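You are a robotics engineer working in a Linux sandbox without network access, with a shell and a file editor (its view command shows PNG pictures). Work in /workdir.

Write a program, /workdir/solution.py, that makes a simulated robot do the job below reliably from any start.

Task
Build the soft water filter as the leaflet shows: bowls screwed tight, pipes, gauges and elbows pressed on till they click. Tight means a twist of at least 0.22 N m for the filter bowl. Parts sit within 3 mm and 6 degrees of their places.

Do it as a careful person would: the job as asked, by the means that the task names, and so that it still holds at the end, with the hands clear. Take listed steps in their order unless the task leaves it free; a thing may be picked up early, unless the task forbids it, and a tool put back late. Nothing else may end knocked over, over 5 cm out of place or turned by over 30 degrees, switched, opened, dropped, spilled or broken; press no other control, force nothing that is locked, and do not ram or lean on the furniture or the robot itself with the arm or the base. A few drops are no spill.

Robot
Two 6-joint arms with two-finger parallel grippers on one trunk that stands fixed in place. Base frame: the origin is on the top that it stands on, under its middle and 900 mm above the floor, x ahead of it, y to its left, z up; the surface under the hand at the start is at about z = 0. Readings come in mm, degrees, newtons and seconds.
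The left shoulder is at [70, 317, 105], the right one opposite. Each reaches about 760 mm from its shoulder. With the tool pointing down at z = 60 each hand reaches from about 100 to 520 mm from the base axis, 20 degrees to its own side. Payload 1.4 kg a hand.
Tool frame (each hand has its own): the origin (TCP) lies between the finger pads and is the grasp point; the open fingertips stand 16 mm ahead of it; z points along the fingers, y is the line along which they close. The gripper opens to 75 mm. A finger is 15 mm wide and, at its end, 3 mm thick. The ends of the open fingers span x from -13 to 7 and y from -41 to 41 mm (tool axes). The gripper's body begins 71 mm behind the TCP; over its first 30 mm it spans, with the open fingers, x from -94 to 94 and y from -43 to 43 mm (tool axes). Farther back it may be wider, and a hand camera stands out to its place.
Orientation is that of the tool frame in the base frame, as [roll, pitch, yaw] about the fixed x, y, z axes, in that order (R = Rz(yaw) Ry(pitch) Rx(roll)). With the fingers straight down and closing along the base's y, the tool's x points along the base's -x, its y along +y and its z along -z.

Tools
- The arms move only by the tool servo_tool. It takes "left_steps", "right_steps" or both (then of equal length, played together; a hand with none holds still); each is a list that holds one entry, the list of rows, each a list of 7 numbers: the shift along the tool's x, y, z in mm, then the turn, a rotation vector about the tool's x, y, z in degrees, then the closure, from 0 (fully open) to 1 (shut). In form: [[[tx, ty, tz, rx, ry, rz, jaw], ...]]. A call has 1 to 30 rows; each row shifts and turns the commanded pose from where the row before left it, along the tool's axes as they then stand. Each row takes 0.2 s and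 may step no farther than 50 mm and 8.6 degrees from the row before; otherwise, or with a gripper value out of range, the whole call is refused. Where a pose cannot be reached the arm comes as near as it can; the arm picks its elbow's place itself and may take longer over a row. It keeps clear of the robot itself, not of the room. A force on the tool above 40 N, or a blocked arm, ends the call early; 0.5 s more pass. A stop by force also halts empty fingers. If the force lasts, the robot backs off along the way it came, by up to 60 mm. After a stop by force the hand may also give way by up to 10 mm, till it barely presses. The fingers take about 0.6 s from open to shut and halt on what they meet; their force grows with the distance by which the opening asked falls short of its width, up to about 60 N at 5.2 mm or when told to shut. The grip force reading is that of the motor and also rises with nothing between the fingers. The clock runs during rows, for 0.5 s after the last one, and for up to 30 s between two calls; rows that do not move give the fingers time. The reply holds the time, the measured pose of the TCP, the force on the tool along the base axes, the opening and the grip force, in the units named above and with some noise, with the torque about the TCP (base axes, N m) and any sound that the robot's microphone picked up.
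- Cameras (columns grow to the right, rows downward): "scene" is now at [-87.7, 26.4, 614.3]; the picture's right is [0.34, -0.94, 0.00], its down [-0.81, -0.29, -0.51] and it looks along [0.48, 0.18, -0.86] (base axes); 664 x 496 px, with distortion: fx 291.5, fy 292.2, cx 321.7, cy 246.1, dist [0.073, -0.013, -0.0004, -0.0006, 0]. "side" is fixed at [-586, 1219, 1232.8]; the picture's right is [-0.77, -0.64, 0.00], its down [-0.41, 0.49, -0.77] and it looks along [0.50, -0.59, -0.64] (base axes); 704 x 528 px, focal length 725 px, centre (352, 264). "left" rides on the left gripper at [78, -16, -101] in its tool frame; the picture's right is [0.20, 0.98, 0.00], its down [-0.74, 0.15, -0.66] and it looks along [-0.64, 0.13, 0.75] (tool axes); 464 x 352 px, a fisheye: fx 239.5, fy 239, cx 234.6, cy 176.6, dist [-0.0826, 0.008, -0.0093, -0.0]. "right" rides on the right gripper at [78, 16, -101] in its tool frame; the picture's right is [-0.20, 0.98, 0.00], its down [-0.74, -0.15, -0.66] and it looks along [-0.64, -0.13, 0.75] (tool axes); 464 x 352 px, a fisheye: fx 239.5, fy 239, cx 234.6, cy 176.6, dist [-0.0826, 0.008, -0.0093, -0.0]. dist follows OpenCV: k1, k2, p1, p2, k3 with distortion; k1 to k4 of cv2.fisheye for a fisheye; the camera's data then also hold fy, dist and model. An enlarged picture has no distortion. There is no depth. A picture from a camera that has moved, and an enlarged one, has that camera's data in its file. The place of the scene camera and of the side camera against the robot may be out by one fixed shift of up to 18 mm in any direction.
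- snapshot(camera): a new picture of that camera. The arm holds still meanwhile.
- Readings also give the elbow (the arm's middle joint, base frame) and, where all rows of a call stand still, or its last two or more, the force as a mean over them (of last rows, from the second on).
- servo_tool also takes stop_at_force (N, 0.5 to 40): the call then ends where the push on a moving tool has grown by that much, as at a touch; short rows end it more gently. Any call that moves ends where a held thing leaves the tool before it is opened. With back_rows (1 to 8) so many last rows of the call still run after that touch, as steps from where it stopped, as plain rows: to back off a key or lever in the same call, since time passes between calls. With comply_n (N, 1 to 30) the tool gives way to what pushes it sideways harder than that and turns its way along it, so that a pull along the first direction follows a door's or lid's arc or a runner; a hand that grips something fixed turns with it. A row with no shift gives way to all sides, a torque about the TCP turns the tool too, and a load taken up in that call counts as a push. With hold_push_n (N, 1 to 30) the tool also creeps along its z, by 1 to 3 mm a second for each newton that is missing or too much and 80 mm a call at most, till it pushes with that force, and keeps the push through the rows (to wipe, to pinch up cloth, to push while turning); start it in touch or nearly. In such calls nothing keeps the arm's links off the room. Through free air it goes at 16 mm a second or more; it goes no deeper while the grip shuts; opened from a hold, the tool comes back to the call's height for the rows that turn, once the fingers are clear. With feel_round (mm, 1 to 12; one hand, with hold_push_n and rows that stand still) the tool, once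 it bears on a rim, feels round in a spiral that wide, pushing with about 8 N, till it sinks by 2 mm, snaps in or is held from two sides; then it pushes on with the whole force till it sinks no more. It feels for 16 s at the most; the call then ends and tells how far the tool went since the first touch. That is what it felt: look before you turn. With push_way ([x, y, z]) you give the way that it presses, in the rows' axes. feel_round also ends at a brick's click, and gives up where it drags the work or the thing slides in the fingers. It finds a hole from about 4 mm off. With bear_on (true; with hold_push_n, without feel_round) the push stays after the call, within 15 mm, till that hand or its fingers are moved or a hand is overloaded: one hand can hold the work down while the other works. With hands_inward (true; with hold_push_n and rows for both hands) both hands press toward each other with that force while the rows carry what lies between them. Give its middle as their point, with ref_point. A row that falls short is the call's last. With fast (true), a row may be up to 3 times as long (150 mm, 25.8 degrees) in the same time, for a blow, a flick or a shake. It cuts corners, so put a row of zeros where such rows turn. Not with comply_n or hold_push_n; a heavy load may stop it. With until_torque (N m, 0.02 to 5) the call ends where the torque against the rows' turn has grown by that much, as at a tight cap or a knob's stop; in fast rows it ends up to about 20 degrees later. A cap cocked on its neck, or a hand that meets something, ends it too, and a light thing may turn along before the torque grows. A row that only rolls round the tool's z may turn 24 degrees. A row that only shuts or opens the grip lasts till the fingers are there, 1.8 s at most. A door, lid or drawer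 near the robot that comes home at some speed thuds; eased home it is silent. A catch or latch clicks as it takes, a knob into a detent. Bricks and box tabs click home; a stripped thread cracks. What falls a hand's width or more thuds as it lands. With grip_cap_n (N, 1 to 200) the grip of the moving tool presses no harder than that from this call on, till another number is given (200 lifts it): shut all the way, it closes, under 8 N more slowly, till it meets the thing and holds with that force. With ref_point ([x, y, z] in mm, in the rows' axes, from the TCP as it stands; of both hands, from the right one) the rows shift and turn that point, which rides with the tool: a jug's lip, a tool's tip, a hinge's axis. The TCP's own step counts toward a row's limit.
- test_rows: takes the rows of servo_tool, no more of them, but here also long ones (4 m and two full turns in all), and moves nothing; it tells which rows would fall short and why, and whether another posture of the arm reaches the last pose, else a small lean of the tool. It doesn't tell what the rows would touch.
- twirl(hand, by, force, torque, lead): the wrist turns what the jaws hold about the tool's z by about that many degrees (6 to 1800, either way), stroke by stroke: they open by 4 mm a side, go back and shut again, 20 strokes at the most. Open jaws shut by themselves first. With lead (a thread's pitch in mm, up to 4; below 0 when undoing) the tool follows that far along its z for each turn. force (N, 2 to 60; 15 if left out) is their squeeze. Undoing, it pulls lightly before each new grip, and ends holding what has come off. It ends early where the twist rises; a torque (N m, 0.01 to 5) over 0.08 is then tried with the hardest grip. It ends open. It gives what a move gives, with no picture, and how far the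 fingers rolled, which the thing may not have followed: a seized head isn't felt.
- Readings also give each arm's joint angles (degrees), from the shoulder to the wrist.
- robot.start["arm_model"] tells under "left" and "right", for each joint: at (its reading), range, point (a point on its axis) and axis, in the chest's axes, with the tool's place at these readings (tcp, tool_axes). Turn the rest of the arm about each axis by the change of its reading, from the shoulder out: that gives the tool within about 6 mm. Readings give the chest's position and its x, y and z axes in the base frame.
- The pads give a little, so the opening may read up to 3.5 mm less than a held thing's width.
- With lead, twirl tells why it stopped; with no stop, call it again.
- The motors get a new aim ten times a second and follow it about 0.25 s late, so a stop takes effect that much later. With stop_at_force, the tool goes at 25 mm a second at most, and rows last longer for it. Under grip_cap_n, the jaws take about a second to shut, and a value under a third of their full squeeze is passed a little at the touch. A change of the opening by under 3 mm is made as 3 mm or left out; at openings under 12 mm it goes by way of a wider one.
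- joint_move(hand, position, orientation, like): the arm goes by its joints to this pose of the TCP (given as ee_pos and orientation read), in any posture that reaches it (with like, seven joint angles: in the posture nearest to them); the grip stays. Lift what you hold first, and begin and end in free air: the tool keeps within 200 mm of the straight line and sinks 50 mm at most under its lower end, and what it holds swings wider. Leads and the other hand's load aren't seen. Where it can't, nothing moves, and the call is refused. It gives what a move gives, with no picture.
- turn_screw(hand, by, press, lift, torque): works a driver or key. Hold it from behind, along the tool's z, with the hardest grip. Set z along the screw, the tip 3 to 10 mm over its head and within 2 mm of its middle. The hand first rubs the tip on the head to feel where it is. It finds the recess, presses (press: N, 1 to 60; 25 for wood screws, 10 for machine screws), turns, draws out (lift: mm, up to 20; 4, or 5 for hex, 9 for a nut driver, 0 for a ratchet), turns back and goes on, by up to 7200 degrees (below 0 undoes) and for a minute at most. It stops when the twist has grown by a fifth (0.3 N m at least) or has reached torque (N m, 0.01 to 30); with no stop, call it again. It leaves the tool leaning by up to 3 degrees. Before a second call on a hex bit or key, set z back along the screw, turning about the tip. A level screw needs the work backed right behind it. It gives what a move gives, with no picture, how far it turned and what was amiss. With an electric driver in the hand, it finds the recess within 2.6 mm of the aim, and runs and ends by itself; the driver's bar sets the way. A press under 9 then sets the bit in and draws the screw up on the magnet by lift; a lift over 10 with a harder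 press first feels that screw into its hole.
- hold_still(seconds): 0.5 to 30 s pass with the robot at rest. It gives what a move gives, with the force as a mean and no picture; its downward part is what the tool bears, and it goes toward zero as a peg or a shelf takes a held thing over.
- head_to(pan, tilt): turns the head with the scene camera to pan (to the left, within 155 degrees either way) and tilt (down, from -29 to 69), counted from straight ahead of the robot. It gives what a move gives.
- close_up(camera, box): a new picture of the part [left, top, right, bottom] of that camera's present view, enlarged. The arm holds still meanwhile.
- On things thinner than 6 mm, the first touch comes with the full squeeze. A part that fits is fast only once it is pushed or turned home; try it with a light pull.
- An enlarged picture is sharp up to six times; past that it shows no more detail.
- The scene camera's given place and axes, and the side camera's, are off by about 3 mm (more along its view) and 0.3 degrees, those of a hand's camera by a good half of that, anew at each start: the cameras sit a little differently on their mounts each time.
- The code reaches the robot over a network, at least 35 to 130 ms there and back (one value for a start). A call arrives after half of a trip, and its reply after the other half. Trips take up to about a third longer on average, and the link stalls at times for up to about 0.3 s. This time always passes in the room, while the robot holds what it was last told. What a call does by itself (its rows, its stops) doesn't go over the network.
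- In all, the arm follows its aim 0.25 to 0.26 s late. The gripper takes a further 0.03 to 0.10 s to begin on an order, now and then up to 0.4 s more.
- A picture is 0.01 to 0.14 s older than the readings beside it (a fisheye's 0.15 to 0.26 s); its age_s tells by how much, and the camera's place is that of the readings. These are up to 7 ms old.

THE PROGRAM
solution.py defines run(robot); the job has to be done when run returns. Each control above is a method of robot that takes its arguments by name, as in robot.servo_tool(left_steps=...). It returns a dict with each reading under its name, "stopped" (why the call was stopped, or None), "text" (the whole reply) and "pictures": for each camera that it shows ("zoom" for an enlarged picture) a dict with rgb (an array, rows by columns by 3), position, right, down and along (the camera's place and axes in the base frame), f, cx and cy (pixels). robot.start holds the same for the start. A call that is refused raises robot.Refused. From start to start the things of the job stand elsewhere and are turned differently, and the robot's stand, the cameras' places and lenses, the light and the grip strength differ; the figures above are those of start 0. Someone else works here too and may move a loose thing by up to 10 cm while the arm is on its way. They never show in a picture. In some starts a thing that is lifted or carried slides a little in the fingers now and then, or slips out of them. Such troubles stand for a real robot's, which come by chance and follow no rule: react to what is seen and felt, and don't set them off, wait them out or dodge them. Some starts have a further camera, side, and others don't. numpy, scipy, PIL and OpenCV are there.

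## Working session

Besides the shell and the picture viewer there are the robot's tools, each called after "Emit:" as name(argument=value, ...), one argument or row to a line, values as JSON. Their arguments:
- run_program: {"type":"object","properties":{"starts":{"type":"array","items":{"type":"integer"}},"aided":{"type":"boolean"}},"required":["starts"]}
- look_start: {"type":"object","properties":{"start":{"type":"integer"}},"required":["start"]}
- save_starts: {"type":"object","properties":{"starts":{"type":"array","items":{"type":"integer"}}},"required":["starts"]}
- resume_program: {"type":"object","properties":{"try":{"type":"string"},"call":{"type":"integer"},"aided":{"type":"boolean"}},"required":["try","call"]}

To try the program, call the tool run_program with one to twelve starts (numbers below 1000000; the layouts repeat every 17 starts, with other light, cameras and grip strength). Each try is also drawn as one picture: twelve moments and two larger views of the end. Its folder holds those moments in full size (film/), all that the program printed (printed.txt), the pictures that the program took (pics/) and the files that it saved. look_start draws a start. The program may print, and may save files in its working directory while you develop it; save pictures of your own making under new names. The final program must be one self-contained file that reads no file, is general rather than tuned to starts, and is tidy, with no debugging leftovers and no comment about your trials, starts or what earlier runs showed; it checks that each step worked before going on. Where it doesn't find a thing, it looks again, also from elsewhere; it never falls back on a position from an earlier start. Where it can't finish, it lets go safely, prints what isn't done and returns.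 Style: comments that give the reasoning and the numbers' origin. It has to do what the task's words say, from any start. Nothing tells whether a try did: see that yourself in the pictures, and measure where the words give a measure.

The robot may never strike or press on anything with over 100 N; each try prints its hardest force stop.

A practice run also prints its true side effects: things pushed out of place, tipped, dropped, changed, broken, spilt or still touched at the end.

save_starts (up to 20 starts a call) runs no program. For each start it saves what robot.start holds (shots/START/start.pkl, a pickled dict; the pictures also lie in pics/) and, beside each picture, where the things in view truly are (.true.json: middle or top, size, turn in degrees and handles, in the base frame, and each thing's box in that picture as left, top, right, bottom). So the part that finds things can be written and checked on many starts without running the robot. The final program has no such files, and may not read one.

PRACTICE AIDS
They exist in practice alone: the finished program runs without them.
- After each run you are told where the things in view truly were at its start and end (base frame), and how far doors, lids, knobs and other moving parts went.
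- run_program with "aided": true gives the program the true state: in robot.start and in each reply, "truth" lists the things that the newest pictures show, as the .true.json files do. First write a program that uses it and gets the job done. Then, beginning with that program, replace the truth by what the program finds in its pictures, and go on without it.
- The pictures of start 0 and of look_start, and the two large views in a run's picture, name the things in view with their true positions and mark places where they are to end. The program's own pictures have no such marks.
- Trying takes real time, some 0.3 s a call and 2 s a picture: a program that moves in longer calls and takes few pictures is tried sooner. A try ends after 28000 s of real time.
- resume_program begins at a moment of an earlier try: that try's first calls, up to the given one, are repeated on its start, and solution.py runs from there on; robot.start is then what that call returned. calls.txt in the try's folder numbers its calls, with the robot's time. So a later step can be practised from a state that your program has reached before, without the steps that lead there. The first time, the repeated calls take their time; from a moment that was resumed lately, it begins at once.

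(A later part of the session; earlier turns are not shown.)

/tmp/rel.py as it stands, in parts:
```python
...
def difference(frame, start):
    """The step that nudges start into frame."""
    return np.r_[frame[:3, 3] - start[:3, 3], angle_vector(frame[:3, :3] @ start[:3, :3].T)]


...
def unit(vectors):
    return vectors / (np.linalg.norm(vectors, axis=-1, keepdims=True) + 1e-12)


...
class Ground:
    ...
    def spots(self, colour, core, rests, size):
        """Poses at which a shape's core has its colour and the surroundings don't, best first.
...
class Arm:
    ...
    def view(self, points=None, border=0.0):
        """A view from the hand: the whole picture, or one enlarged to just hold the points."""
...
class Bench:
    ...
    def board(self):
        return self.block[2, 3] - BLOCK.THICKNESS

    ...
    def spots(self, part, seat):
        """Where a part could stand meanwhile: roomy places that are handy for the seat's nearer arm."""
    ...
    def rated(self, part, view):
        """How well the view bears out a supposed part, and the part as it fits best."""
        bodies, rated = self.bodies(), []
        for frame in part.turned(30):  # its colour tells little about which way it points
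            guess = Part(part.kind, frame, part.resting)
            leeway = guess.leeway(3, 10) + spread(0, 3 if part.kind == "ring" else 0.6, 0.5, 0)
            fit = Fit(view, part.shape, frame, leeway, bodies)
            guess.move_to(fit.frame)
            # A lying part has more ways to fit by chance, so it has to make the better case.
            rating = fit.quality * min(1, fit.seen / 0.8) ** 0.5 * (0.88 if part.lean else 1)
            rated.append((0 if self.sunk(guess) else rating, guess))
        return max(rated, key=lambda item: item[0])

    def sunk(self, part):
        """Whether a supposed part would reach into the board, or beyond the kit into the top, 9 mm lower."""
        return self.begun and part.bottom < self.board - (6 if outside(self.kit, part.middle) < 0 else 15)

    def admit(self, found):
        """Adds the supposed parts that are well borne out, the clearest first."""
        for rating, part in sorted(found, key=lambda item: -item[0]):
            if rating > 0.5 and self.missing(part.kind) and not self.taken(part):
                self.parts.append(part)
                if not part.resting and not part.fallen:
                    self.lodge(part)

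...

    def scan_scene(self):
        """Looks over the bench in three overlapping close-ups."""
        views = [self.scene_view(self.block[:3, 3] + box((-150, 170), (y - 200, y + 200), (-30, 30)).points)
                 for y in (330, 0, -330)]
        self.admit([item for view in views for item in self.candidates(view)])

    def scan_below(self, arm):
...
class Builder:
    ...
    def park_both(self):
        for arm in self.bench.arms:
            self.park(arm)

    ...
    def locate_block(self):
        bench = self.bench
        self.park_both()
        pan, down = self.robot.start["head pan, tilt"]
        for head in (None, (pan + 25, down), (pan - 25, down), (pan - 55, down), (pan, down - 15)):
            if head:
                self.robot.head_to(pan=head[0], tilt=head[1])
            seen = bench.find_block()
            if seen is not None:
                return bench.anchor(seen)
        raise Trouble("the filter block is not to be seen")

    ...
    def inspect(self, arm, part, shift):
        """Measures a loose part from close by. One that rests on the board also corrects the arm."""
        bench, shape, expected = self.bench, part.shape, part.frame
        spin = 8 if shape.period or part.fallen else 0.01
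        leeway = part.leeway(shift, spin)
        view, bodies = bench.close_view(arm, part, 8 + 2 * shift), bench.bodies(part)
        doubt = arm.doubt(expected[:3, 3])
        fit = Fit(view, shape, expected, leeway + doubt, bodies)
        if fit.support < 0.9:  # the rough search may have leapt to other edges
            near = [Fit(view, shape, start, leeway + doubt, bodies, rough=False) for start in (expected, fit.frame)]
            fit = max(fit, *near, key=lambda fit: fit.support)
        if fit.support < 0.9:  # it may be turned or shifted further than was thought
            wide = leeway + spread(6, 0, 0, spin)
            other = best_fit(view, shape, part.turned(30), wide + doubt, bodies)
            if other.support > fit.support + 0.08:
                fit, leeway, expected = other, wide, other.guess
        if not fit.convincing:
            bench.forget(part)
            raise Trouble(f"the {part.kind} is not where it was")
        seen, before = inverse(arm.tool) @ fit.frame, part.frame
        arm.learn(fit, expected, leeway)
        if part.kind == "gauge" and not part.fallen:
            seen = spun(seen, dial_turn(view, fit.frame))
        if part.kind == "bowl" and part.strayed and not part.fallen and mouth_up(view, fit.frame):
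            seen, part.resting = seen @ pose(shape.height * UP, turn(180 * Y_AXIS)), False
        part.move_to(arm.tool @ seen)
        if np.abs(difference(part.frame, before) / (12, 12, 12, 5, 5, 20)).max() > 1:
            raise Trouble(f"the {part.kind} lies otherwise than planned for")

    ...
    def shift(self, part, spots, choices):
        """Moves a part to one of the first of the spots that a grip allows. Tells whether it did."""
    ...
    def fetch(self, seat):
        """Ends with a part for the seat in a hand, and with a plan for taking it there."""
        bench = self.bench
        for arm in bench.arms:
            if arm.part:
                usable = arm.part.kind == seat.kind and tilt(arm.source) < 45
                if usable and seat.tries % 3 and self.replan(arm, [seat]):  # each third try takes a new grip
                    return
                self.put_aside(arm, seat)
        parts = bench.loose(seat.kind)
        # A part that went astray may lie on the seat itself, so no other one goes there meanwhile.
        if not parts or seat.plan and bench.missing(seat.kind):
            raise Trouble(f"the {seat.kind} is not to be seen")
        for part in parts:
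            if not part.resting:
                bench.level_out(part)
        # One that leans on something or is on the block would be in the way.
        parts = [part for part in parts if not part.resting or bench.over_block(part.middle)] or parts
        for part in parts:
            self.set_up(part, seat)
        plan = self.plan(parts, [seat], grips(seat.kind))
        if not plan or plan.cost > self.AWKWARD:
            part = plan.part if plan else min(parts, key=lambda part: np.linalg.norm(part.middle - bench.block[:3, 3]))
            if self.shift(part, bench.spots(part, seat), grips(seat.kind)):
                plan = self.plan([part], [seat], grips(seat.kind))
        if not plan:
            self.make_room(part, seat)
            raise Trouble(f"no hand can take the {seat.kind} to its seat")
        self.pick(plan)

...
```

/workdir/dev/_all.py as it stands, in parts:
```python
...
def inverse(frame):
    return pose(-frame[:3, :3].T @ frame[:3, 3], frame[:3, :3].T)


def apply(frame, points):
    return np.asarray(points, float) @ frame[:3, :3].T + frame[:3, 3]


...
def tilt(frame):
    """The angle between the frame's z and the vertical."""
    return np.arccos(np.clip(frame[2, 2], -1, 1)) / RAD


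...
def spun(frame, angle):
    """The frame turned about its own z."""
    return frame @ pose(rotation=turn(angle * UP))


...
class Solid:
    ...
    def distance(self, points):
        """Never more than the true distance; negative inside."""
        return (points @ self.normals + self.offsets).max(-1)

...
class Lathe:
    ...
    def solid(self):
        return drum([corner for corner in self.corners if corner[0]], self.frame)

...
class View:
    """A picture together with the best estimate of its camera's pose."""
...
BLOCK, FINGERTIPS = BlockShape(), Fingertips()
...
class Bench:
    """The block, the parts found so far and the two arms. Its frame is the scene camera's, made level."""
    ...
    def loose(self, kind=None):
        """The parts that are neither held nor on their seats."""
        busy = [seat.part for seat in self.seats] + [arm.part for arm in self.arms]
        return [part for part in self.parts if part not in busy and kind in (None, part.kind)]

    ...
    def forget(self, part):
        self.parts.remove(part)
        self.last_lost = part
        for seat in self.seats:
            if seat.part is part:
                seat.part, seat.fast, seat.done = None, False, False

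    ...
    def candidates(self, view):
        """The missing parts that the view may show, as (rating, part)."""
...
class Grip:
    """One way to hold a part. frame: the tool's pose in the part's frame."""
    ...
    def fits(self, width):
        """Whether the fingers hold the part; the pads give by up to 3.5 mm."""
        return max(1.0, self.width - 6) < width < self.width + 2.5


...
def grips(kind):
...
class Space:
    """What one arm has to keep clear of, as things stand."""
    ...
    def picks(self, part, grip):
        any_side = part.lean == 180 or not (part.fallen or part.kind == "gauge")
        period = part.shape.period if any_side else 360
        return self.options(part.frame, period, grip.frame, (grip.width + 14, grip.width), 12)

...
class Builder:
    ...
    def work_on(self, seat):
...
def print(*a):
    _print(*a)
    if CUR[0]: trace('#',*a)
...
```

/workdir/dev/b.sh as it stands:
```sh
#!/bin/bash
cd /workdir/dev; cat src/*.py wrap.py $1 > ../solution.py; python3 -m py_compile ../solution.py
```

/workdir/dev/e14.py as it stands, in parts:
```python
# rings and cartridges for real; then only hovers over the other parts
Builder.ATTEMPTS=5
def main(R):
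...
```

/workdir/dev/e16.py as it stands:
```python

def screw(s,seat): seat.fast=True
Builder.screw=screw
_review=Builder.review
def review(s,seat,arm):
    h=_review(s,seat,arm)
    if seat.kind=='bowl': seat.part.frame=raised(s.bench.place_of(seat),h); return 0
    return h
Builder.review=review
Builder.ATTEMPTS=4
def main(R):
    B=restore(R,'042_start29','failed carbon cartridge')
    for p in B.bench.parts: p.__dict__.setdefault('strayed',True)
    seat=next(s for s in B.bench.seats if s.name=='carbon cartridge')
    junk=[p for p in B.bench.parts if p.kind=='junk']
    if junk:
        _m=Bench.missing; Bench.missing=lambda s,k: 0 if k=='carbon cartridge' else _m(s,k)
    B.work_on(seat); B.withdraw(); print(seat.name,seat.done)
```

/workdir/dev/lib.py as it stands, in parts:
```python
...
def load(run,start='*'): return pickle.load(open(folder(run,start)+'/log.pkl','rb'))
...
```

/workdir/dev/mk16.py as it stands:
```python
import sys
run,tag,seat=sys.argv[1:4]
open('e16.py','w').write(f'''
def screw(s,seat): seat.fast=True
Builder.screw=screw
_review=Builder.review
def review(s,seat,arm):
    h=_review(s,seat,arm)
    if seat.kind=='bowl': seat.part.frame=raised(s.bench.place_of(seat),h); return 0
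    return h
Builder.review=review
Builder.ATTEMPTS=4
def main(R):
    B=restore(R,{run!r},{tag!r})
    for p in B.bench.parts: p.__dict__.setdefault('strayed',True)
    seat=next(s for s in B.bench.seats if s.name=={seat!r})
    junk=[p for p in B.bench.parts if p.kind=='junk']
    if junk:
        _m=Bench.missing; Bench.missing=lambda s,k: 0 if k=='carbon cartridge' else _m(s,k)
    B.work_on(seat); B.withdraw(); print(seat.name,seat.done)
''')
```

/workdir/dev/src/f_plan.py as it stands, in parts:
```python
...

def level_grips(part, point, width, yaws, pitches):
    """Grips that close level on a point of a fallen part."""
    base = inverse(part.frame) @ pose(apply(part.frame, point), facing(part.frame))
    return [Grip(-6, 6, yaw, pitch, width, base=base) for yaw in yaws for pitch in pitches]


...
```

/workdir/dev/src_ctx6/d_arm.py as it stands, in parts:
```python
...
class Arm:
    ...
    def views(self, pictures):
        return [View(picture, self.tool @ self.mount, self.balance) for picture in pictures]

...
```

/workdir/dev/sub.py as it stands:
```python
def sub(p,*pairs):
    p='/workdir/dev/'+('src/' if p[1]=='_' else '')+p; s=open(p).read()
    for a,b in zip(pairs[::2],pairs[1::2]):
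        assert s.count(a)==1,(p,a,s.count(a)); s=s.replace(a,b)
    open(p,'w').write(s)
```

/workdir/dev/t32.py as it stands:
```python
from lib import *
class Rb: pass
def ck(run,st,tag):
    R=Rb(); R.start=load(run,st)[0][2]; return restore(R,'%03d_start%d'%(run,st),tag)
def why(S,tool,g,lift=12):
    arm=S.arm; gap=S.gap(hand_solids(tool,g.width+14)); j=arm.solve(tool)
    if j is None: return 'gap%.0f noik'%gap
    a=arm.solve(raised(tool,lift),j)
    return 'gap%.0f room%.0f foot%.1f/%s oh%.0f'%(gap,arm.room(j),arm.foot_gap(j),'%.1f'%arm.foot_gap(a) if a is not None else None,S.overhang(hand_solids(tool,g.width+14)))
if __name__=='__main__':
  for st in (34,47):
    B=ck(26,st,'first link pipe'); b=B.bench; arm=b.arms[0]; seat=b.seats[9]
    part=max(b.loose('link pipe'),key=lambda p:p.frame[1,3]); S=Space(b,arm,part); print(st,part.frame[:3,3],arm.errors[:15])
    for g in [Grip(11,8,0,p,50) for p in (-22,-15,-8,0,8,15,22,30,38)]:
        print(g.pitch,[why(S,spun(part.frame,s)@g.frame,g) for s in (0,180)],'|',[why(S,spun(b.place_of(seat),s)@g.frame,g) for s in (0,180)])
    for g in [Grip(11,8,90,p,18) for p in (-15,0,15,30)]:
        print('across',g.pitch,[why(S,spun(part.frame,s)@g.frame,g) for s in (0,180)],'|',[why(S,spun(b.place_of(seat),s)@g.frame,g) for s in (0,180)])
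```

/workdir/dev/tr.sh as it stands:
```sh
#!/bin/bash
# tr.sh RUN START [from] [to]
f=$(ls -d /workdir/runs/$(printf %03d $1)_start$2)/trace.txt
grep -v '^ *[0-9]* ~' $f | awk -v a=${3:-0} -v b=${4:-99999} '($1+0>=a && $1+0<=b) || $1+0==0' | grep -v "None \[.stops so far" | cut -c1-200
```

View /workdir/m.png

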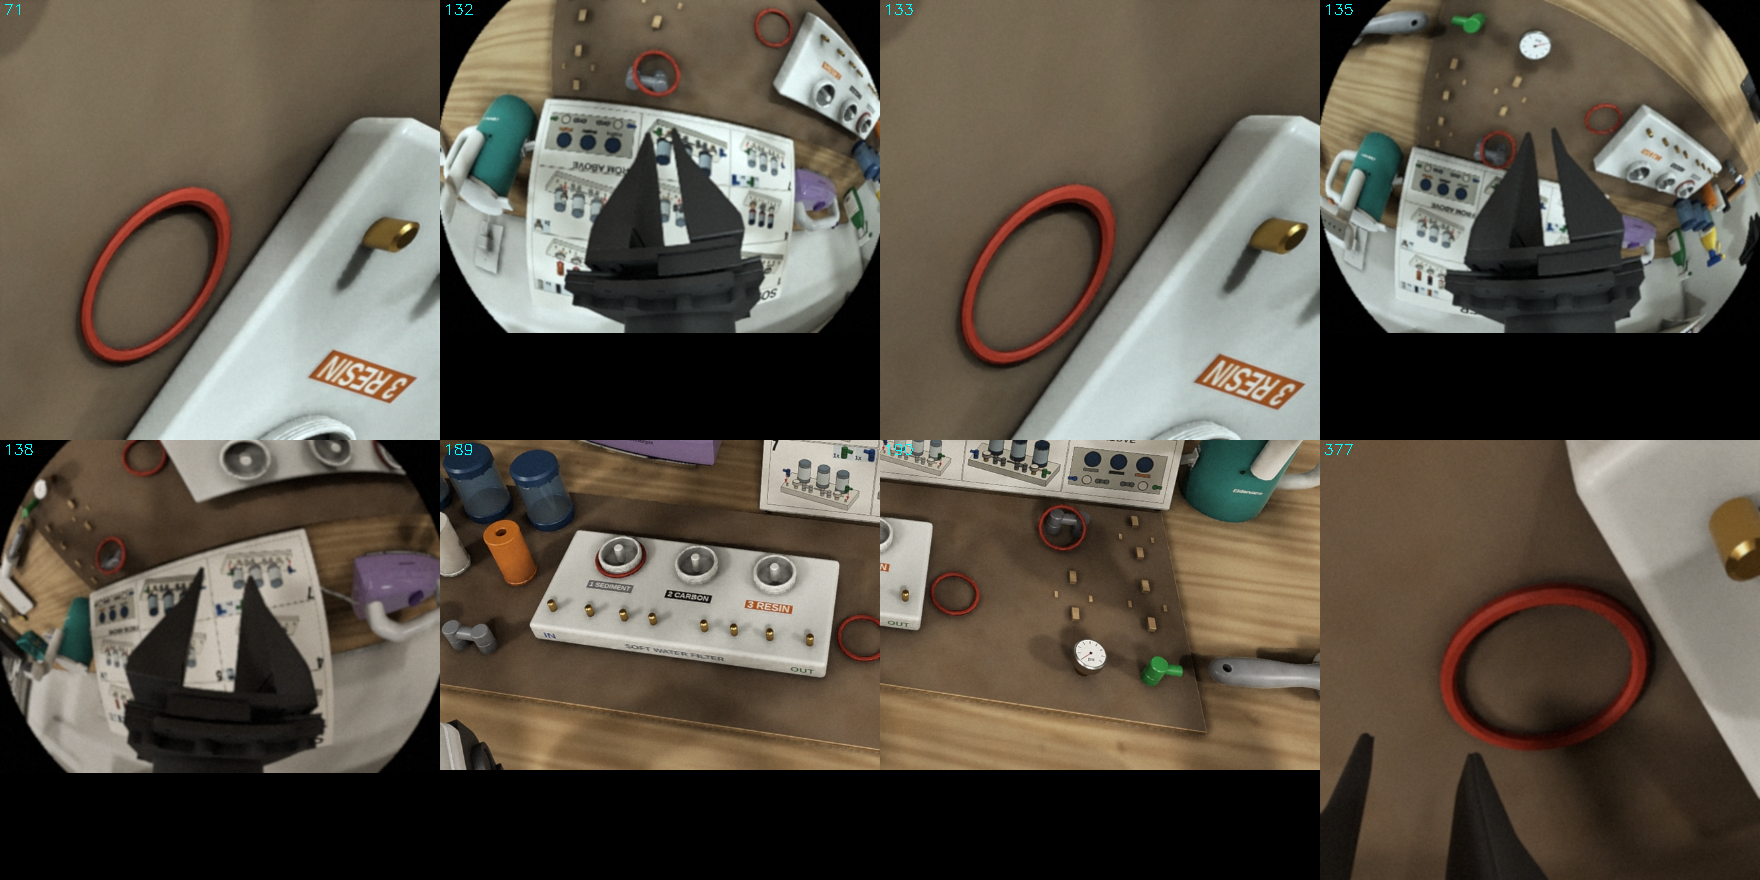

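```bash
cd /workdir/dev; cat > t65.py <<'EOF'
from t60 import *
LEVEL[0]=2
B=ck(47,25,'failed first link pipe'); b=B.bench; seat=b.seats[9]
for part in b.loose('link pipe'): print(part.frame[:3,3],tilt(part.frame),part.resting,part.strayed)
part=max(b.loose('link pipe'),key=lambda p:p.frame[1,3]); arm=b.arms[0]; S=Space(b,arm,part)
for g in grips('link pipe'): print(g.pitch,[why(S,spun(part.frame,s)@g.frame,g) for s in (0,180)])
for y in (-16,16):
  for g in [Grip(13,8,90,p,18,y) for p in (0,8,15,22,30)]: print('across',y,g.pitch,[why(S,spun(part.frame,s)@g.frame,g) for s in (0,180)],[round(o.cost,1) for o in S.picks(part,g)])
def taken(self, part):
    if any(np.linalg.norm(other.middle - part.middle) < 15 for other in self.parts if other.kind == part.kind): return True
    core = apply(part.frame, part.shape.look[1])
    if part.shape.opaque: core=np.vstack([core, core.mean(0)])
    for frame, solids in [(self.block, [BLOCK.slab])] + [(p.frame, p.shape.solids) for p in self.parts]:
        local = apply(inverse(frame), core)
        if min(solid.distance(local).min() for solid in solids) < -1: return True
    return False
B=ck(47,28,'carbon sealing ring'); b=B.bench
b.forget(max(b.loose('ring'),key=lambda p:p.frame[0,3]))
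L=load(47,28); F=fits(47,28,L); LEVEL[0]=0
for name in ('old','new'):
  if name=='new': Bench.taken=taken
  for call in (132,178,190):
    f=[f for f in F if f.call==call and f.vs[0][0][0]==call][0]; v=f.views[0]
    arm=b.arms[1]
    v=View(v.picture,v.frame,b.scene_balance if call==190 else arm.balance)
    print(name,call,[(round(r,2),p.middle,round(tilt(p.frame))) for r,p in b.candidates(v)])
EOF
python3 t65.py; ./tr.sh 47 21 | awk '/DROPPED carbon/{f=1} f' | grep -E "found|SEAT|#|inspect|push|checkpoint|DROP" | head -24 | cut -c1-170
```

```text
[ 417.6 -150.8    7.1] 0.0 True False
[255.  317.4  37.2] 8.537736462515939e-07 True True
0 ['gap5 noik', 'gap-18 room24 foot32.9/35.0 oh0']
8 ['gap-2 noik', 'gap-7 room29 foot22.8/26.3 oh0']
15 ['gap-11 noik', 'gap-0 room34 foot11.5/16.2 oh0']
22 ['gap-11 noik', 'gap4 room34 foot-2.1/3.9 oh0']
30 ['gap-6 noik', 'gap5 room28 foot-19.2/-12.8 oh0']
38 ['gap-7 noik', 'gap6 room22 foot-31.5/-28.9 oh0']
45 ['gap-11 noik', 'gap6 room17 foot-32.3/-36.0 oh0']
across -16 0 ['gap6 room21 foot50.5/50.5 oh0', 'gap8 room22 foot49.6/49.7 oh0'] [np.float64(2.0), np.float64(0.9)]
across -16 8 ['gap7 room19 foot50.4/50.4 oh0', 'gap9 room22 foot50.1/50.1 oh0'] [np.float64(1.9), np.float64(0.8)]
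across -16 15 ['gap7 room15 foot50.1/50.2 oh0', 'gap10 room21 foot50.3/50.4 oh0'] [np.float64(2.0), np.float64(0.8)]
across -16 22 ['gap7 room8 foot49.8/49.9 oh0', 'gap10 room19 foot50.5/50.6 oh0'] [np.float64(2.3), np.float64(0.9)]
across -16 30 ['gap7 noik', 'gap10 room12 foot50.6/50.7 oh0'] [np.float64(1.1)]
across 16 0 ['gap10 room21 foot45.1/45.2 oh0', 'gap7 room23 foot55.4/55.5 oh0'] [np.float64(0.6), np.float64(1.7)]
across 16 8 ['gap11 room20 foot44.9/44.9 oh0', 'gap7 room23 foot55.7/55.7 oh0'] [np.float64(0.6), np.float64(1.4)]
across 16 15 ['gap11 room18 foot44.5/44.6 oh0', 'gap7 room23 foot55.8/55.9 oh0'] [np.float64(0.7), np.float64(1.2)]
across 16 22 ['gap11 room16 foot44.0/44.1 oh0', 'gap8 room23 foot55.8/55.9 oh0'] [np.float64(0.9), np.float64(1.2)]
across 16 30 ['gap10 room8 foot43.3/43.4 oh0', 'gap8 room21 foot55.7/55.7 oh0'] [np.float64(1.2), np.float64(1.2)]
old 132 [(np.float64(0.52), array([326.7, -16.9,  27.2]), 10)]
old 178 [(np.float64(0.27), array([ 429.3, -130.4,   32.9]), 33), (np.float64(0.3), array([421.4, -99.3,  33.2]), 36), (np.float64(0.09), array([ 461.2, -189.2,   24.7]), 31), (np.float64(0.21), array([313.5,  31.8,  59.4]), 28)]
old 190 [(np.float64(0.46), array([ 429. , -132.1,   34.9]), 34), (np.float64(0.47), array([310.5,  -5.4,  37.4]), 7)]
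new 132 [(np.float64(0.52), array([326.7, -16.9,  27.2]), 10)]
new 178 [(np.float64(0.27), array([ 429.3, -130.4,   32.9]), 33), (np.float64(0.3), array([421.4, -99.3,  33.2]), 36), (np.float64(0.09), array([ 461.2, -189.2,   24.7]), 31), (np.float64(0.21), array([313.5,  31.8,  59.4]), 28)]
new 190 [(np.float64(0.46), array([ 429. , -132.1,   34.9]), 34), (np.float64(0.47), array([310.5,  -5.4,  37.4]), 7)]
 380  DROPPED carbon cartridge
 380  # carbon cartridge: dropped
 387    found carbon cartridge [393.6 622.7  24.4] 90 -147.3 90.0 0.53
 387  SEAT free spot left [425.1 642.9  33.4] pitch 42 yaw 32.7 -170.3 cost 1.4 16.3 0.74
 390    inspect carbon cartridge [ -0.1   0.5 -11.2  -1.2   2.1   0.4] [425.1 643.4  22.3] s0.88 c0.80 v0.90 q0.76 n76
 400    inspect carbon cartridge [ 1.5 -2.2  1.2  1.  -1.9 -0.7] [427.1 641.7  24.8] s0.88 c0.66 v1.00 q0.66 n84
 411  # carbon cartridge: the left hand does not get to its place
 422  SEAT free spot left [426.5 642.5  33.4] pitch 42 yaw 32.4 -170.4 cost 1.4 16.1 0.74
 425    inspect carbon cartridge [ -1.5   1.1 -10.2  -1.    1.7   0.6] [424.9 643.6  23.2] s0.92 c0.73 v1.00 q0.75 n88
 434    inspect carbon cartridge [ 0.  -0.3  1.6  1.1 -1.7 -0.4] [425.5 643.5  25.9] s0.93 c0.65 v1.00 q0.70 n89
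 445  # carbon cartridge: the left hand does not get to its place
 458  SEAT free spot left [425.5 643.5  33.5] pitch 42 yaw 32.6 -170.2 cost 1.4 16.4 0.74
 461    inspect carbon cartridge [ -0.5   0.1 -10.2  -1.1   1.8   0.4] [425.  643.7  23.3] s0.91 c0.73 v1.00 q0.73 n87
 469    inspect carbon cartridge [ 1.  -1.5  1.7  1.  -1.8 -0.6] [426.4 642.5  26.1] s0.91 c0.65 v1.00 q0.68 n87
 480  # carbon cartridge: the left hand does not get to its place
 493  SEAT free spot left [426.  643.   33.5] pitch 42 yaw 32.5 -170.2 cost 1.4 16.2 0.74
 496    inspect carbon cartridge [-0.7  0.7 -7.6  0.1 -0.1  0. ] [425.2 643.7  25.9] s0.93 c0.67 v1.00 q0.72 n89
 506    inspect carbon cartridge [ 0.1  0.3 -0.7 -0.1  0.2  0.1] [425.7 644.1  26. ] s0.91 c0.67 v1.00 q0.70 n87
 529  SEAT carbon cartridge left [257.8 -72.3  15. ] pitch 15 yaw -60.3 -15.1 cost 0.01 0.00 0.00
 534    inspect carbon cartridge [-0.3  0.4 -0.  -0.1  0.1 -0. ] [257.6 -71.9  15. ] s0.95 c0.84 v1.00 q0.84 n91
 538    inspect carbon cartridge [ 1.  -1.4 -0.3 -1.2 -0.6  0. ] [258.7 -73.2  14.7] s0.93 c0.90 v1.00 q0.86 n89
 566    checkpoint sediment cartridge 566
 566  SEAT sediment cartridge left [342.9 468.9  14.6] pitch 15 yaw 29.9 -0.11 cost 0.01 0.00 0.00
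 569    inspect sediment cartridge [-0.5 -0.5  1.5  0.1 -0.3  0. ] [342.4 468.4  16.1] s0.95 c0.99 v1.00 q0.94 n91
```

```bash
cd /workdir/dev; cat > ed.py <<'EOF'
from sub import sub
sub('src/e_bench.py','''            rated.append((0 if self.sunk(guess) else rating, guess))
''','''            rated.append((0 if self.sunk(guess) or self.doubles(guess, view) else rating, guess))
''','''    def admit(self, found):
        """Adds the supposed parts that are well borne out, the clearest first."""
''','''    def doubles(self, part, view):
        """Whether a supposed part is a known one again, put nearer or farther along the line of sight."""
        sight = unit(part.middle - view.frame[:3, 3])
        return any(np.linalg.norm(np.cross(sight, other.middle - part.middle)) < 12
                   for other in self.parts if other.kind == part.kind)

    def admit(self, found, least=0.5):
        """Adds the supposed parts that are rated well enough, the clearest first."""
''','''            if rating > 0.5 and self.missing''','''            if rating > least and self.missing''',
'''    def scan_scene(self):
''','''    def scan_scene(self, least=0.5):
''','''for item in self.candidates(view)])
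''','''for item in self.candidates(view)], least)
''')
sub('src/g_steps.py','''        self.park_both()
        bench.scan_scene()

''','''        self.park_both()
        bench.scan_scene(0.35 if bench.begun else 0.5)  # a part that fell onto another one fits less well

''','''        if np.abs(difference(part.frame, before) / (12, 12, 12, 5, 5, 20)).max() > 1:
''','''        # A fallen part's tilt shows only to some 5 degrees, and it may lie 9 mm lower, beside the board.
        limits = (12, 12, 18, 10, 10, 20) if part.fallen else (12, 12, 12, 5, 5, 20)
        if np.abs(difference(part.frame, before) / limits).max() > 1:
''','''            if self.shift(part, bench.spots(part, seat), grips(seat.kind)):
''','''            spots = bench.spots(part, seat)
            if self.shift(part, spots, grips(seat.kind)) or self.shift(part, spots, spare_grips(seat.kind)):
''')
sub('src/f_plan.py','''def level_grips(''','''def spare_grips(kind):
    """Grips that can move a part but not press it on: a pipe may be taken across one upright."""
    return [Grip(13, 8, 90, pitch, 18, y) for y in (-16, 16) for pitch in (0, 15, 30) if kind == "link pipe"]


def level_grips(''')
EOF
python3 ed.py; python3 t65.py | tail -3; python3 release.py /tmp/rel.py; grep checkpoint /workdir/runs/047_start2[158]/trace.txt | grep -E "failed"; python3 mk16.py 047_start25 "failed first link pipe" "first link pipe"; ./b.sh e16.py
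```

```text
new 132 [(0, array([328.1, -14. ,  29.2]), 32)]
new 178 [(np.float64(0.27), array([ 429.3, -130.4,   32.9]), 33), (np.float64(0.3), array([421.4, -99.3,  33.2]), 36), (np.float64(0.09), array([ 461.2, -189.2,   24.7]), 31), (np.float64(0.16), array([309.8,  32. ,  55.5]), 31)]
new 190 [(np.float64(0.46), array([ 429. , -132.1,   34.9]), 34), (0, array([309.7,  -4.4,  35.5]), 15)]
2440 lines
/workdir/runs/047_start21/trace.txt: 958    checkpoint failed inlet gauge 958
/workdir/runs/047_start25/trace.txt: 664    checkpoint failed first link pipe 664
/workdir/runs/047_start25/trace.txt: 664    checkpoint failed second link pipe 664
/workdir/runs/047_start25/trace.txt: 936    checkpoint failed inlet elbow 936
/workdir/runs/047_start28/trace.txt: 397    checkpoint failed carbon sealing ring 397
/workdir/runs/047_start28/trace.txt: 397    checkpoint failed resin sealing ring 397
/workdir/runs/047_start28/trace.txt:1583    checkpoint failed second link pipe 1583
```

Emit:
resume_program(
  try="047_start25",
  call=664,
)

```text
start 25: the program ran to its end; ended at 1354 s after 76 calls; force stops 0; side effects: none; picture: runs/048_start25/film.png
truly, at the start (base frame, mm): filter block middle [307.0, 188.0, 35.0], turned -90.0 degrees; sealing ring middle [312.0, -147.0, 19.0], turned -90.0 degrees; sediment cartridge middle [322.0, 488.0, 47.0], turned -90.0 degrees; sealing ring middle [312.0, -232.0, 19.0], turned -90.0 degrees; carbon cartridge middle [322.0, 573.0, 47.0], turned -90.0 degrees; sealing ring middle [412.0, -232.0, 19.0], turned -90.0 degrees; resin cartridge middle [322.0, 403.0, 47.0], turned -90.0 degrees; filter bowl middle [417.0, 403.0, 55.0], turned -90.0 degrees; filter bowl middle [417.0, 488.0, 55.0], turned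 -90.0 degrees; filter bowl middle [417.0, 573.0, 55.0], turned -90.0 degrees; inlet elbow middle [222.0, 565.0, 26.0], turned -90.0 degrees; outlet elbow middle [222.0, -230.0, 26.0], turned -90.0 degrees; pressure gauge middle [222.0, 488.0, 27.0], turned -90.0 degrees; link pipe middle [222.0, 410.0, 25.0], turned -90.0 degrees; pressure gauge middle [222.0, -152.0, 27.0], turned -90.0 degrees; link pipe middle [412.0, -142.0, 25.0], turned -90.0 degrees
truly, at the end (base frame, mm): filter block middle [307.0, 188.0, 35.0], turned -90.0 degrees; sealing ring middle [339.0, 279.0, 42.0], turned -14.0 degrees; sediment cartridge middle [338.0, 278.0, 77.0], turned -135.0 degrees; sealing ring middle [338.0, 187.0, 42.0], turned -60.0 degrees; carbon cartridge middle [338.0, 188.0, 77.0], turned -120.0 degrees; sealing ring middle [338.0, 98.0, 42.0], turned -19.0 degrees; resin cartridge middle [338.0, 98.0, 77.0], turned -151.0 degrees; filter bowl middle [339.0, 188.0, 98.0], turned 40.0 degrees; filter bowl middle [339.0, 98.0, 98.0], turned 106.0 degrees; filter bowl middle [339.0, 278.0, 98.0], turned -165.0 degrees; inlet elbow middle [222.0, 566.0, 26.0], turned -90.0 degrees; outlet elbow middle [222.0, -229.0, 26.0], turned -90.0 degrees; pressure gauge middle [222.0, 488.0, 27.0], turned -90.0 degrees; link pipe middle [261.0, 232.0, 55.0], turned -90.0 degrees; pressure gauge middle [222.0, -152.0, 27.0], turned -90.0 degrees; link pipe middle [412.0, -142.0, 25.0], turned -90.0 degrees
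first link pipe True
cpu 14
```

```bash
cd /workdir/dev; ./tr.sh 48 25 | grep -E "SEAT|inspect|#|gripped|push|found|!" | cut -c1-150; python3 mk16.py 047_start28 "failed carbon sealing ring" "carbon sealing ring"; python3 - <<'EOF'
s=open('e16.py').read()
s=s.replace("    B.work_on(seat);","    B.bench.forget(B.bench.loose('ring')[-1]); B.work_on(seat)\n    if seat.done: seat=B.bench.seats[2]; B.work_on(seat)\n   ").replace('ATTEMPTS=4','ATTEMPTS=5')
open('e16.py','w').write(s); print(s[-420:])
EOF
./b.sh e16.py
```

```text
   0  SEAT free spot left [255.  317.4  37.2] pitch 15 yaw -91.9 29.8 cost 0.01 0.72 0.00
   5    inspect link pipe [-0.1  0.6  0.1 -0.1 -0.1 -0.1] [254.9 318.1  37.2] s0.92 c0.92 v1.00 q0.87 n158
   8    inspect link pipe [ 0.  -0.6  0.1 -0.  -0.  -0.1] [254.9 317.5  37.3] s0.94 c0.89 v1.00 q0.87 n159
  12    gripped 16.8 53.0
  21  SEAT first link pipe left [343.  450.    7.2] pitch 30 yaw -241.1 -0.21 cost 0.52 0.90 2.7
  24    inspect link pipe [ 2.6 -0.7  0.2 -0.2 -0.1 -0.3] [345.6 449.4   7.4] s0.85 c0.53 v1.00 q0.57 n152
  29    inspect link pipe [-0.1 -0.5  0.3 -0.  -0.  -0.1] [345.2 449.    7.6] s0.89 c0.52 v1.00 q0.59 n161
  34    gripped 49.0 53.0
  68     ! servo_tool None ['heard: snap']
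  76  # first link pipe True
efault('strayed',True)
    seat=next(s for s in B.bench.seats if s.name=='carbon sealing ring')
    junk=[p for p in B.bench.parts if p.kind=='junk']
    if junk:
        _m=Bench.missing; Bench.missing=lambda s,k: 0 if k=='carbon cartridge' else _m(s,k)
    B.bench.forget(B.bench.loose('ring')[-1]); B.work_on(seat)
    if seat.done: seat=B.bench.seats[2]; B.work_on(seat)
    B.withdraw(); print(seat.name,seat.done)
```

Emit:
resume_program(
  try="047_start28",
  call=397,
)

```text
start 28: the program ran to its end; ended at 1675 s after 227 calls; force stops 0; side effects: none; picture: runs/049_start28/film.png
truly, at the start (base frame, mm): filter block middle [335.0, 180.0, 35.0], turned -90.0 degrees; sealing ring middle [340.0, -155.0, 19.0], turned -90.0 degrees; sediment cartridge middle [350.0, 480.0, 47.0], turned -90.0 degrees; sealing ring middle [340.0, -240.0, 19.0], turned -90.0 degrees; carbon cartridge middle [350.0, 565.0, 47.0], turned -90.0 degrees; sealing ring middle [440.0, -240.0, 19.0], turned -90.0 degrees; resin cartridge middle [350.0, 395.0, 47.0], turned -90.0 degrees; filter bowl middle [445.0, 395.0, 55.0], turned -90.0 degrees; filter bowl middle [445.0, 480.0, 55.0], turned -90.0 degrees; filter bowl middle [445.0, 565.0, 55.0], turned -90.0 degrees; inlet elbow middle [250.0, 558.0, 26.0], turned -90.0 degrees; outlet elbow middle [250.0, -238.0, 26.0], turned -90.0 degrees; pressure gauge middle [250.0, 480.0, 27.0], turned -90.0 degrees; link pipe middle [250.0, 402.0, 25.0], turned -90.0 degrees; pressure gauge middle [250.0, -160.0, 27.0], turned -90.0 degrees; link pipe middle [440.0, -150.0, 25.0], turned -90.0 degrees
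truly, at the end (base frame, mm): filter block middle [335.0, 180.0, 35.0], turned -90.0 degrees; sealing ring middle [366.0, 90.0, 42.0], turned -101.0 degrees; sediment cartridge middle [350.0, 480.0, 47.0], turned -90.0 degrees; sealing ring middle [367.0, 271.0, 42.0], turned -2.0 degrees; carbon cartridge middle [350.0, 565.0, 47.0], turned -90.0 degrees; sealing ring middle [366.0, 181.0, 42.0], turned -68.0 degrees; resin cartridge middle [350.0, 395.0, 47.0], turned -90.0 degrees; filter bowl middle [445.0, 395.0, 55.0], turned -90.0 degrees; filter bowl middle [445.0, 480.0, 55.0], turned -90.0 degrees; filter bowl middle [445.0, 565.0, 55.0], turned -90.0 degrees; inlet elbow middle [250.0, 558.0, 26.0], turned -90.0 degrees; outlet elbow middle [250.0, -237.0, 26.0], turned -90.0 degrees; pressure gauge middle [250.0, 480.0, 27.0], turned -90.0 degrees; link pipe middle [250.0, 402.0, 25.0], turned -90.0 degrees; pressure gauge middle [250.0, -160.0, 27.0], turned -90.0 degrees; link pipe middle [439.0, -150.0, 25.0], turned -88.0 degrees
carbon sealing ring: the ring lies otherwise than planned for
resin sealing ring True
cpu 131
```

```bash
cd /workdir/dev; ls; cp -r src src_050; python3 release.py; wc -l ../solution.py; cp ../solution.py solution_050.py; python3 -m py_compile ../solution.py && echo ok; python3 -m pyflakes ../solution.py 2>&1 | head
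```

```text
__pycache__
_all.py
b.sh
ba.pkl
ba.py
ba2.pkl
ba2.py
ba3.py
base.py
crops.py
dims.py
e1.py
e10.py
e11.py
e12.py
e13.py
e14.py
e15.py
e16.py
e2.py
e3.py
e4.py
e5.py
e6.py
e7.py
e8.py
e9.py
ed.py
err1.pkl
err1.py
err2.py
err3.py
foot.pkl
g_old.txt
kin.py
lag.pkl
lg.py
lib.py
mk16.py
mont.py
release.py
sh.py
solution_038.py
solution_041.py
src
src_030
src_034
src_037
src_040
src_041
src_ctx10
src_ctx3
src_ctx4
src_ctx5
src_ctx6
src_ctx7
src_ctx9
sub.py
t1.py
t10.py
t11.py
t12.py
t13.py
t14.py
t15.py
t16.py
t17.py
t18.py
t19.py
t2.py
t20.py
t21.py
t22.py
t23.py
t24.py
t25.py
t26.py
t27.py
t28.py
t29.py
t3.py
t30.py
t31.py
t32.py
t33.py
t34.py
t35.py
t36.py
t37.py
t4.py
t40.py
t41.py
t42.py
t43.py
t44.py
t45.py
t46.py
t47.py
t48.py
t49.py
t5.py
t50.py
t51.py
t52.py
t53.py
t54.py
t6.py
t60.py
t61.py
t62.py
t63.py
t64.py
t65.py
t7.py
t70.py
t71.py
t8.py
t9.py
tools.py
tr.sh
wrap.py
x1.py
x2.py
x3.py
x4.py
x5.py
2440 lines
2439 ../solution.py
ok
python3.13: No module named pyflakes
```

```bash
cd /workdir; grep -n -i -E "trial|start [0-9]|run [0-9]|earlier|debug|TODO|trace|checkpoint|pickle|open\(|truth|practice" solution.py | head -40; sed -n 1,120p solution.py
```

```text
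1963:        return max(tools, key=lambda tool: np.trace(tool[:3, :3].T @ plan.place.tool[:3, :3]))
"""Builds the soft water filter in the order of its leaflet.

Lengths are in mm, angles in degrees, forces in N and torques in N m.
"""
import itertools
import re

import cv2
import numpy as np
from scipy.spatial import ConvexHull

# ---------------------------------------------------------------------------
# Poses (4 x 4 matrices)
# ---------------------------------------------------------------------------

X_AXIS, Y_AXIS, UP = np.eye(3)
RAD = np.pi / 180


def turn(vector):
    """The rotation matrix of a rotation vector."""
    return cv2.Rodrigues(np.asarray(vector, float) * RAD)[0]


def angle_vector(rotation):
    """The rotation vector of a rotation matrix."""
    return cv2.Rodrigues(np.ascontiguousarray(rotation))[0].ravel() / RAD


def pose(place=(0, 0, 0), rotation=None):
    result = np.eye(4)
    result[:3, 3] = place
    if rotation is not None:
        result[:3, :3] = rotation
    return result


def inverse(frame):
    return pose(-frame[:3, :3].T @ frame[:3, 3], frame[:3, :3].T)


def apply(frame, points):
    return np.asarray(points, float) @ frame[:3, :3].T + frame[:3, 3]


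def nudged(frame, step):
    """The frame shifted by step[:3] and turned about its origin by step[3:], in outer axes."""
    return pose(frame[:3, 3] + step[:3], turn(step[3:]) @ frame[:3, :3])


def difference(frame, start):
    """The step that nudges start into frame."""
    return np.r_[frame[:3, 3] - start[:3, 3], angle_vector(frame[:3, :3] @ start[:3, :3].T)]


def raised(frame, height):
    return pose(frame[:3, 3] + height * UP, frame[:3, :3])


def unit(vectors):
    return vectors / (np.linalg.norm(vectors, axis=-1, keepdims=True) + 1e-12)


def heading(vector):
    return np.arctan2(vector[1], vector[0]) / RAD


def tilt(frame):
    """The angle between the frame's z and the vertical."""
    return np.arccos(np.clip(frame[2, 2], -1, 1)) / RAD


def facing(frame):
    """The turn about the vertical that gives y the heading of the frame's y."""
    return turn((heading(frame[:3, 1]) - 90) * UP)


def spun(frame, angle):
    """The frame turned about its own z."""
    return frame @ pose(rotation=turn(angle * UP))


def lever(arm):
    """Carries a step of a rigid body from one point to another that lies `arm` away."""
    result = np.eye(6)
    result[:3, 3:] = np.cross(np.eye(3), arm).T * RAD
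    return result


def spread(shift, height, lean, spin):
    """The covariance of a pose: sideways, upward, tilt and turn about the vertical."""
    return np.diag(np.square([shift, shift, height, lean, lean, spin], dtype=float))


# ---------------------------------------------------------------------------
# Shapes. Sizes were measured on enlarged pictures of the kit and the gripper.
# ---------------------------------------------------------------------------

class Solid:
    """A convex body, for telling what is hidden and what is in the way."""

    def __init__(self, points):
        self.points = np.asarray(points, float)
        self.hull = ConvexHull(self.points)
        planes = np.unique(self.hull.equations.round(4), axis=0)
        self.normals, self.offsets = planes[:, :3].T, planes[:, 3]

    def skin(self, spacing=5.0):
        """Points along the body's edges."""
        ends = self.points[self.hull.simplices[:, [[0, 1], [1, 2], [2, 0]]].reshape(-1, 2)]
        points = np.vstack([np.linspace(a, b, int(np.linalg.norm(b - a) / spacing) + 2) for a, b in ends])
        return points[np.unique((points // spacing), axis=0, return_index=True)[1]]

    def distance(self, points):
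        """Never more than the true distance; negative inside."""
        return (points @ self.normals + self.offsets).max(-1)

    def hides(self, eye, points, margin):
        """Which lines of sight pass through the body, grown by the margin."""
        near = eye @ self.normals + self.offsets - margin
```

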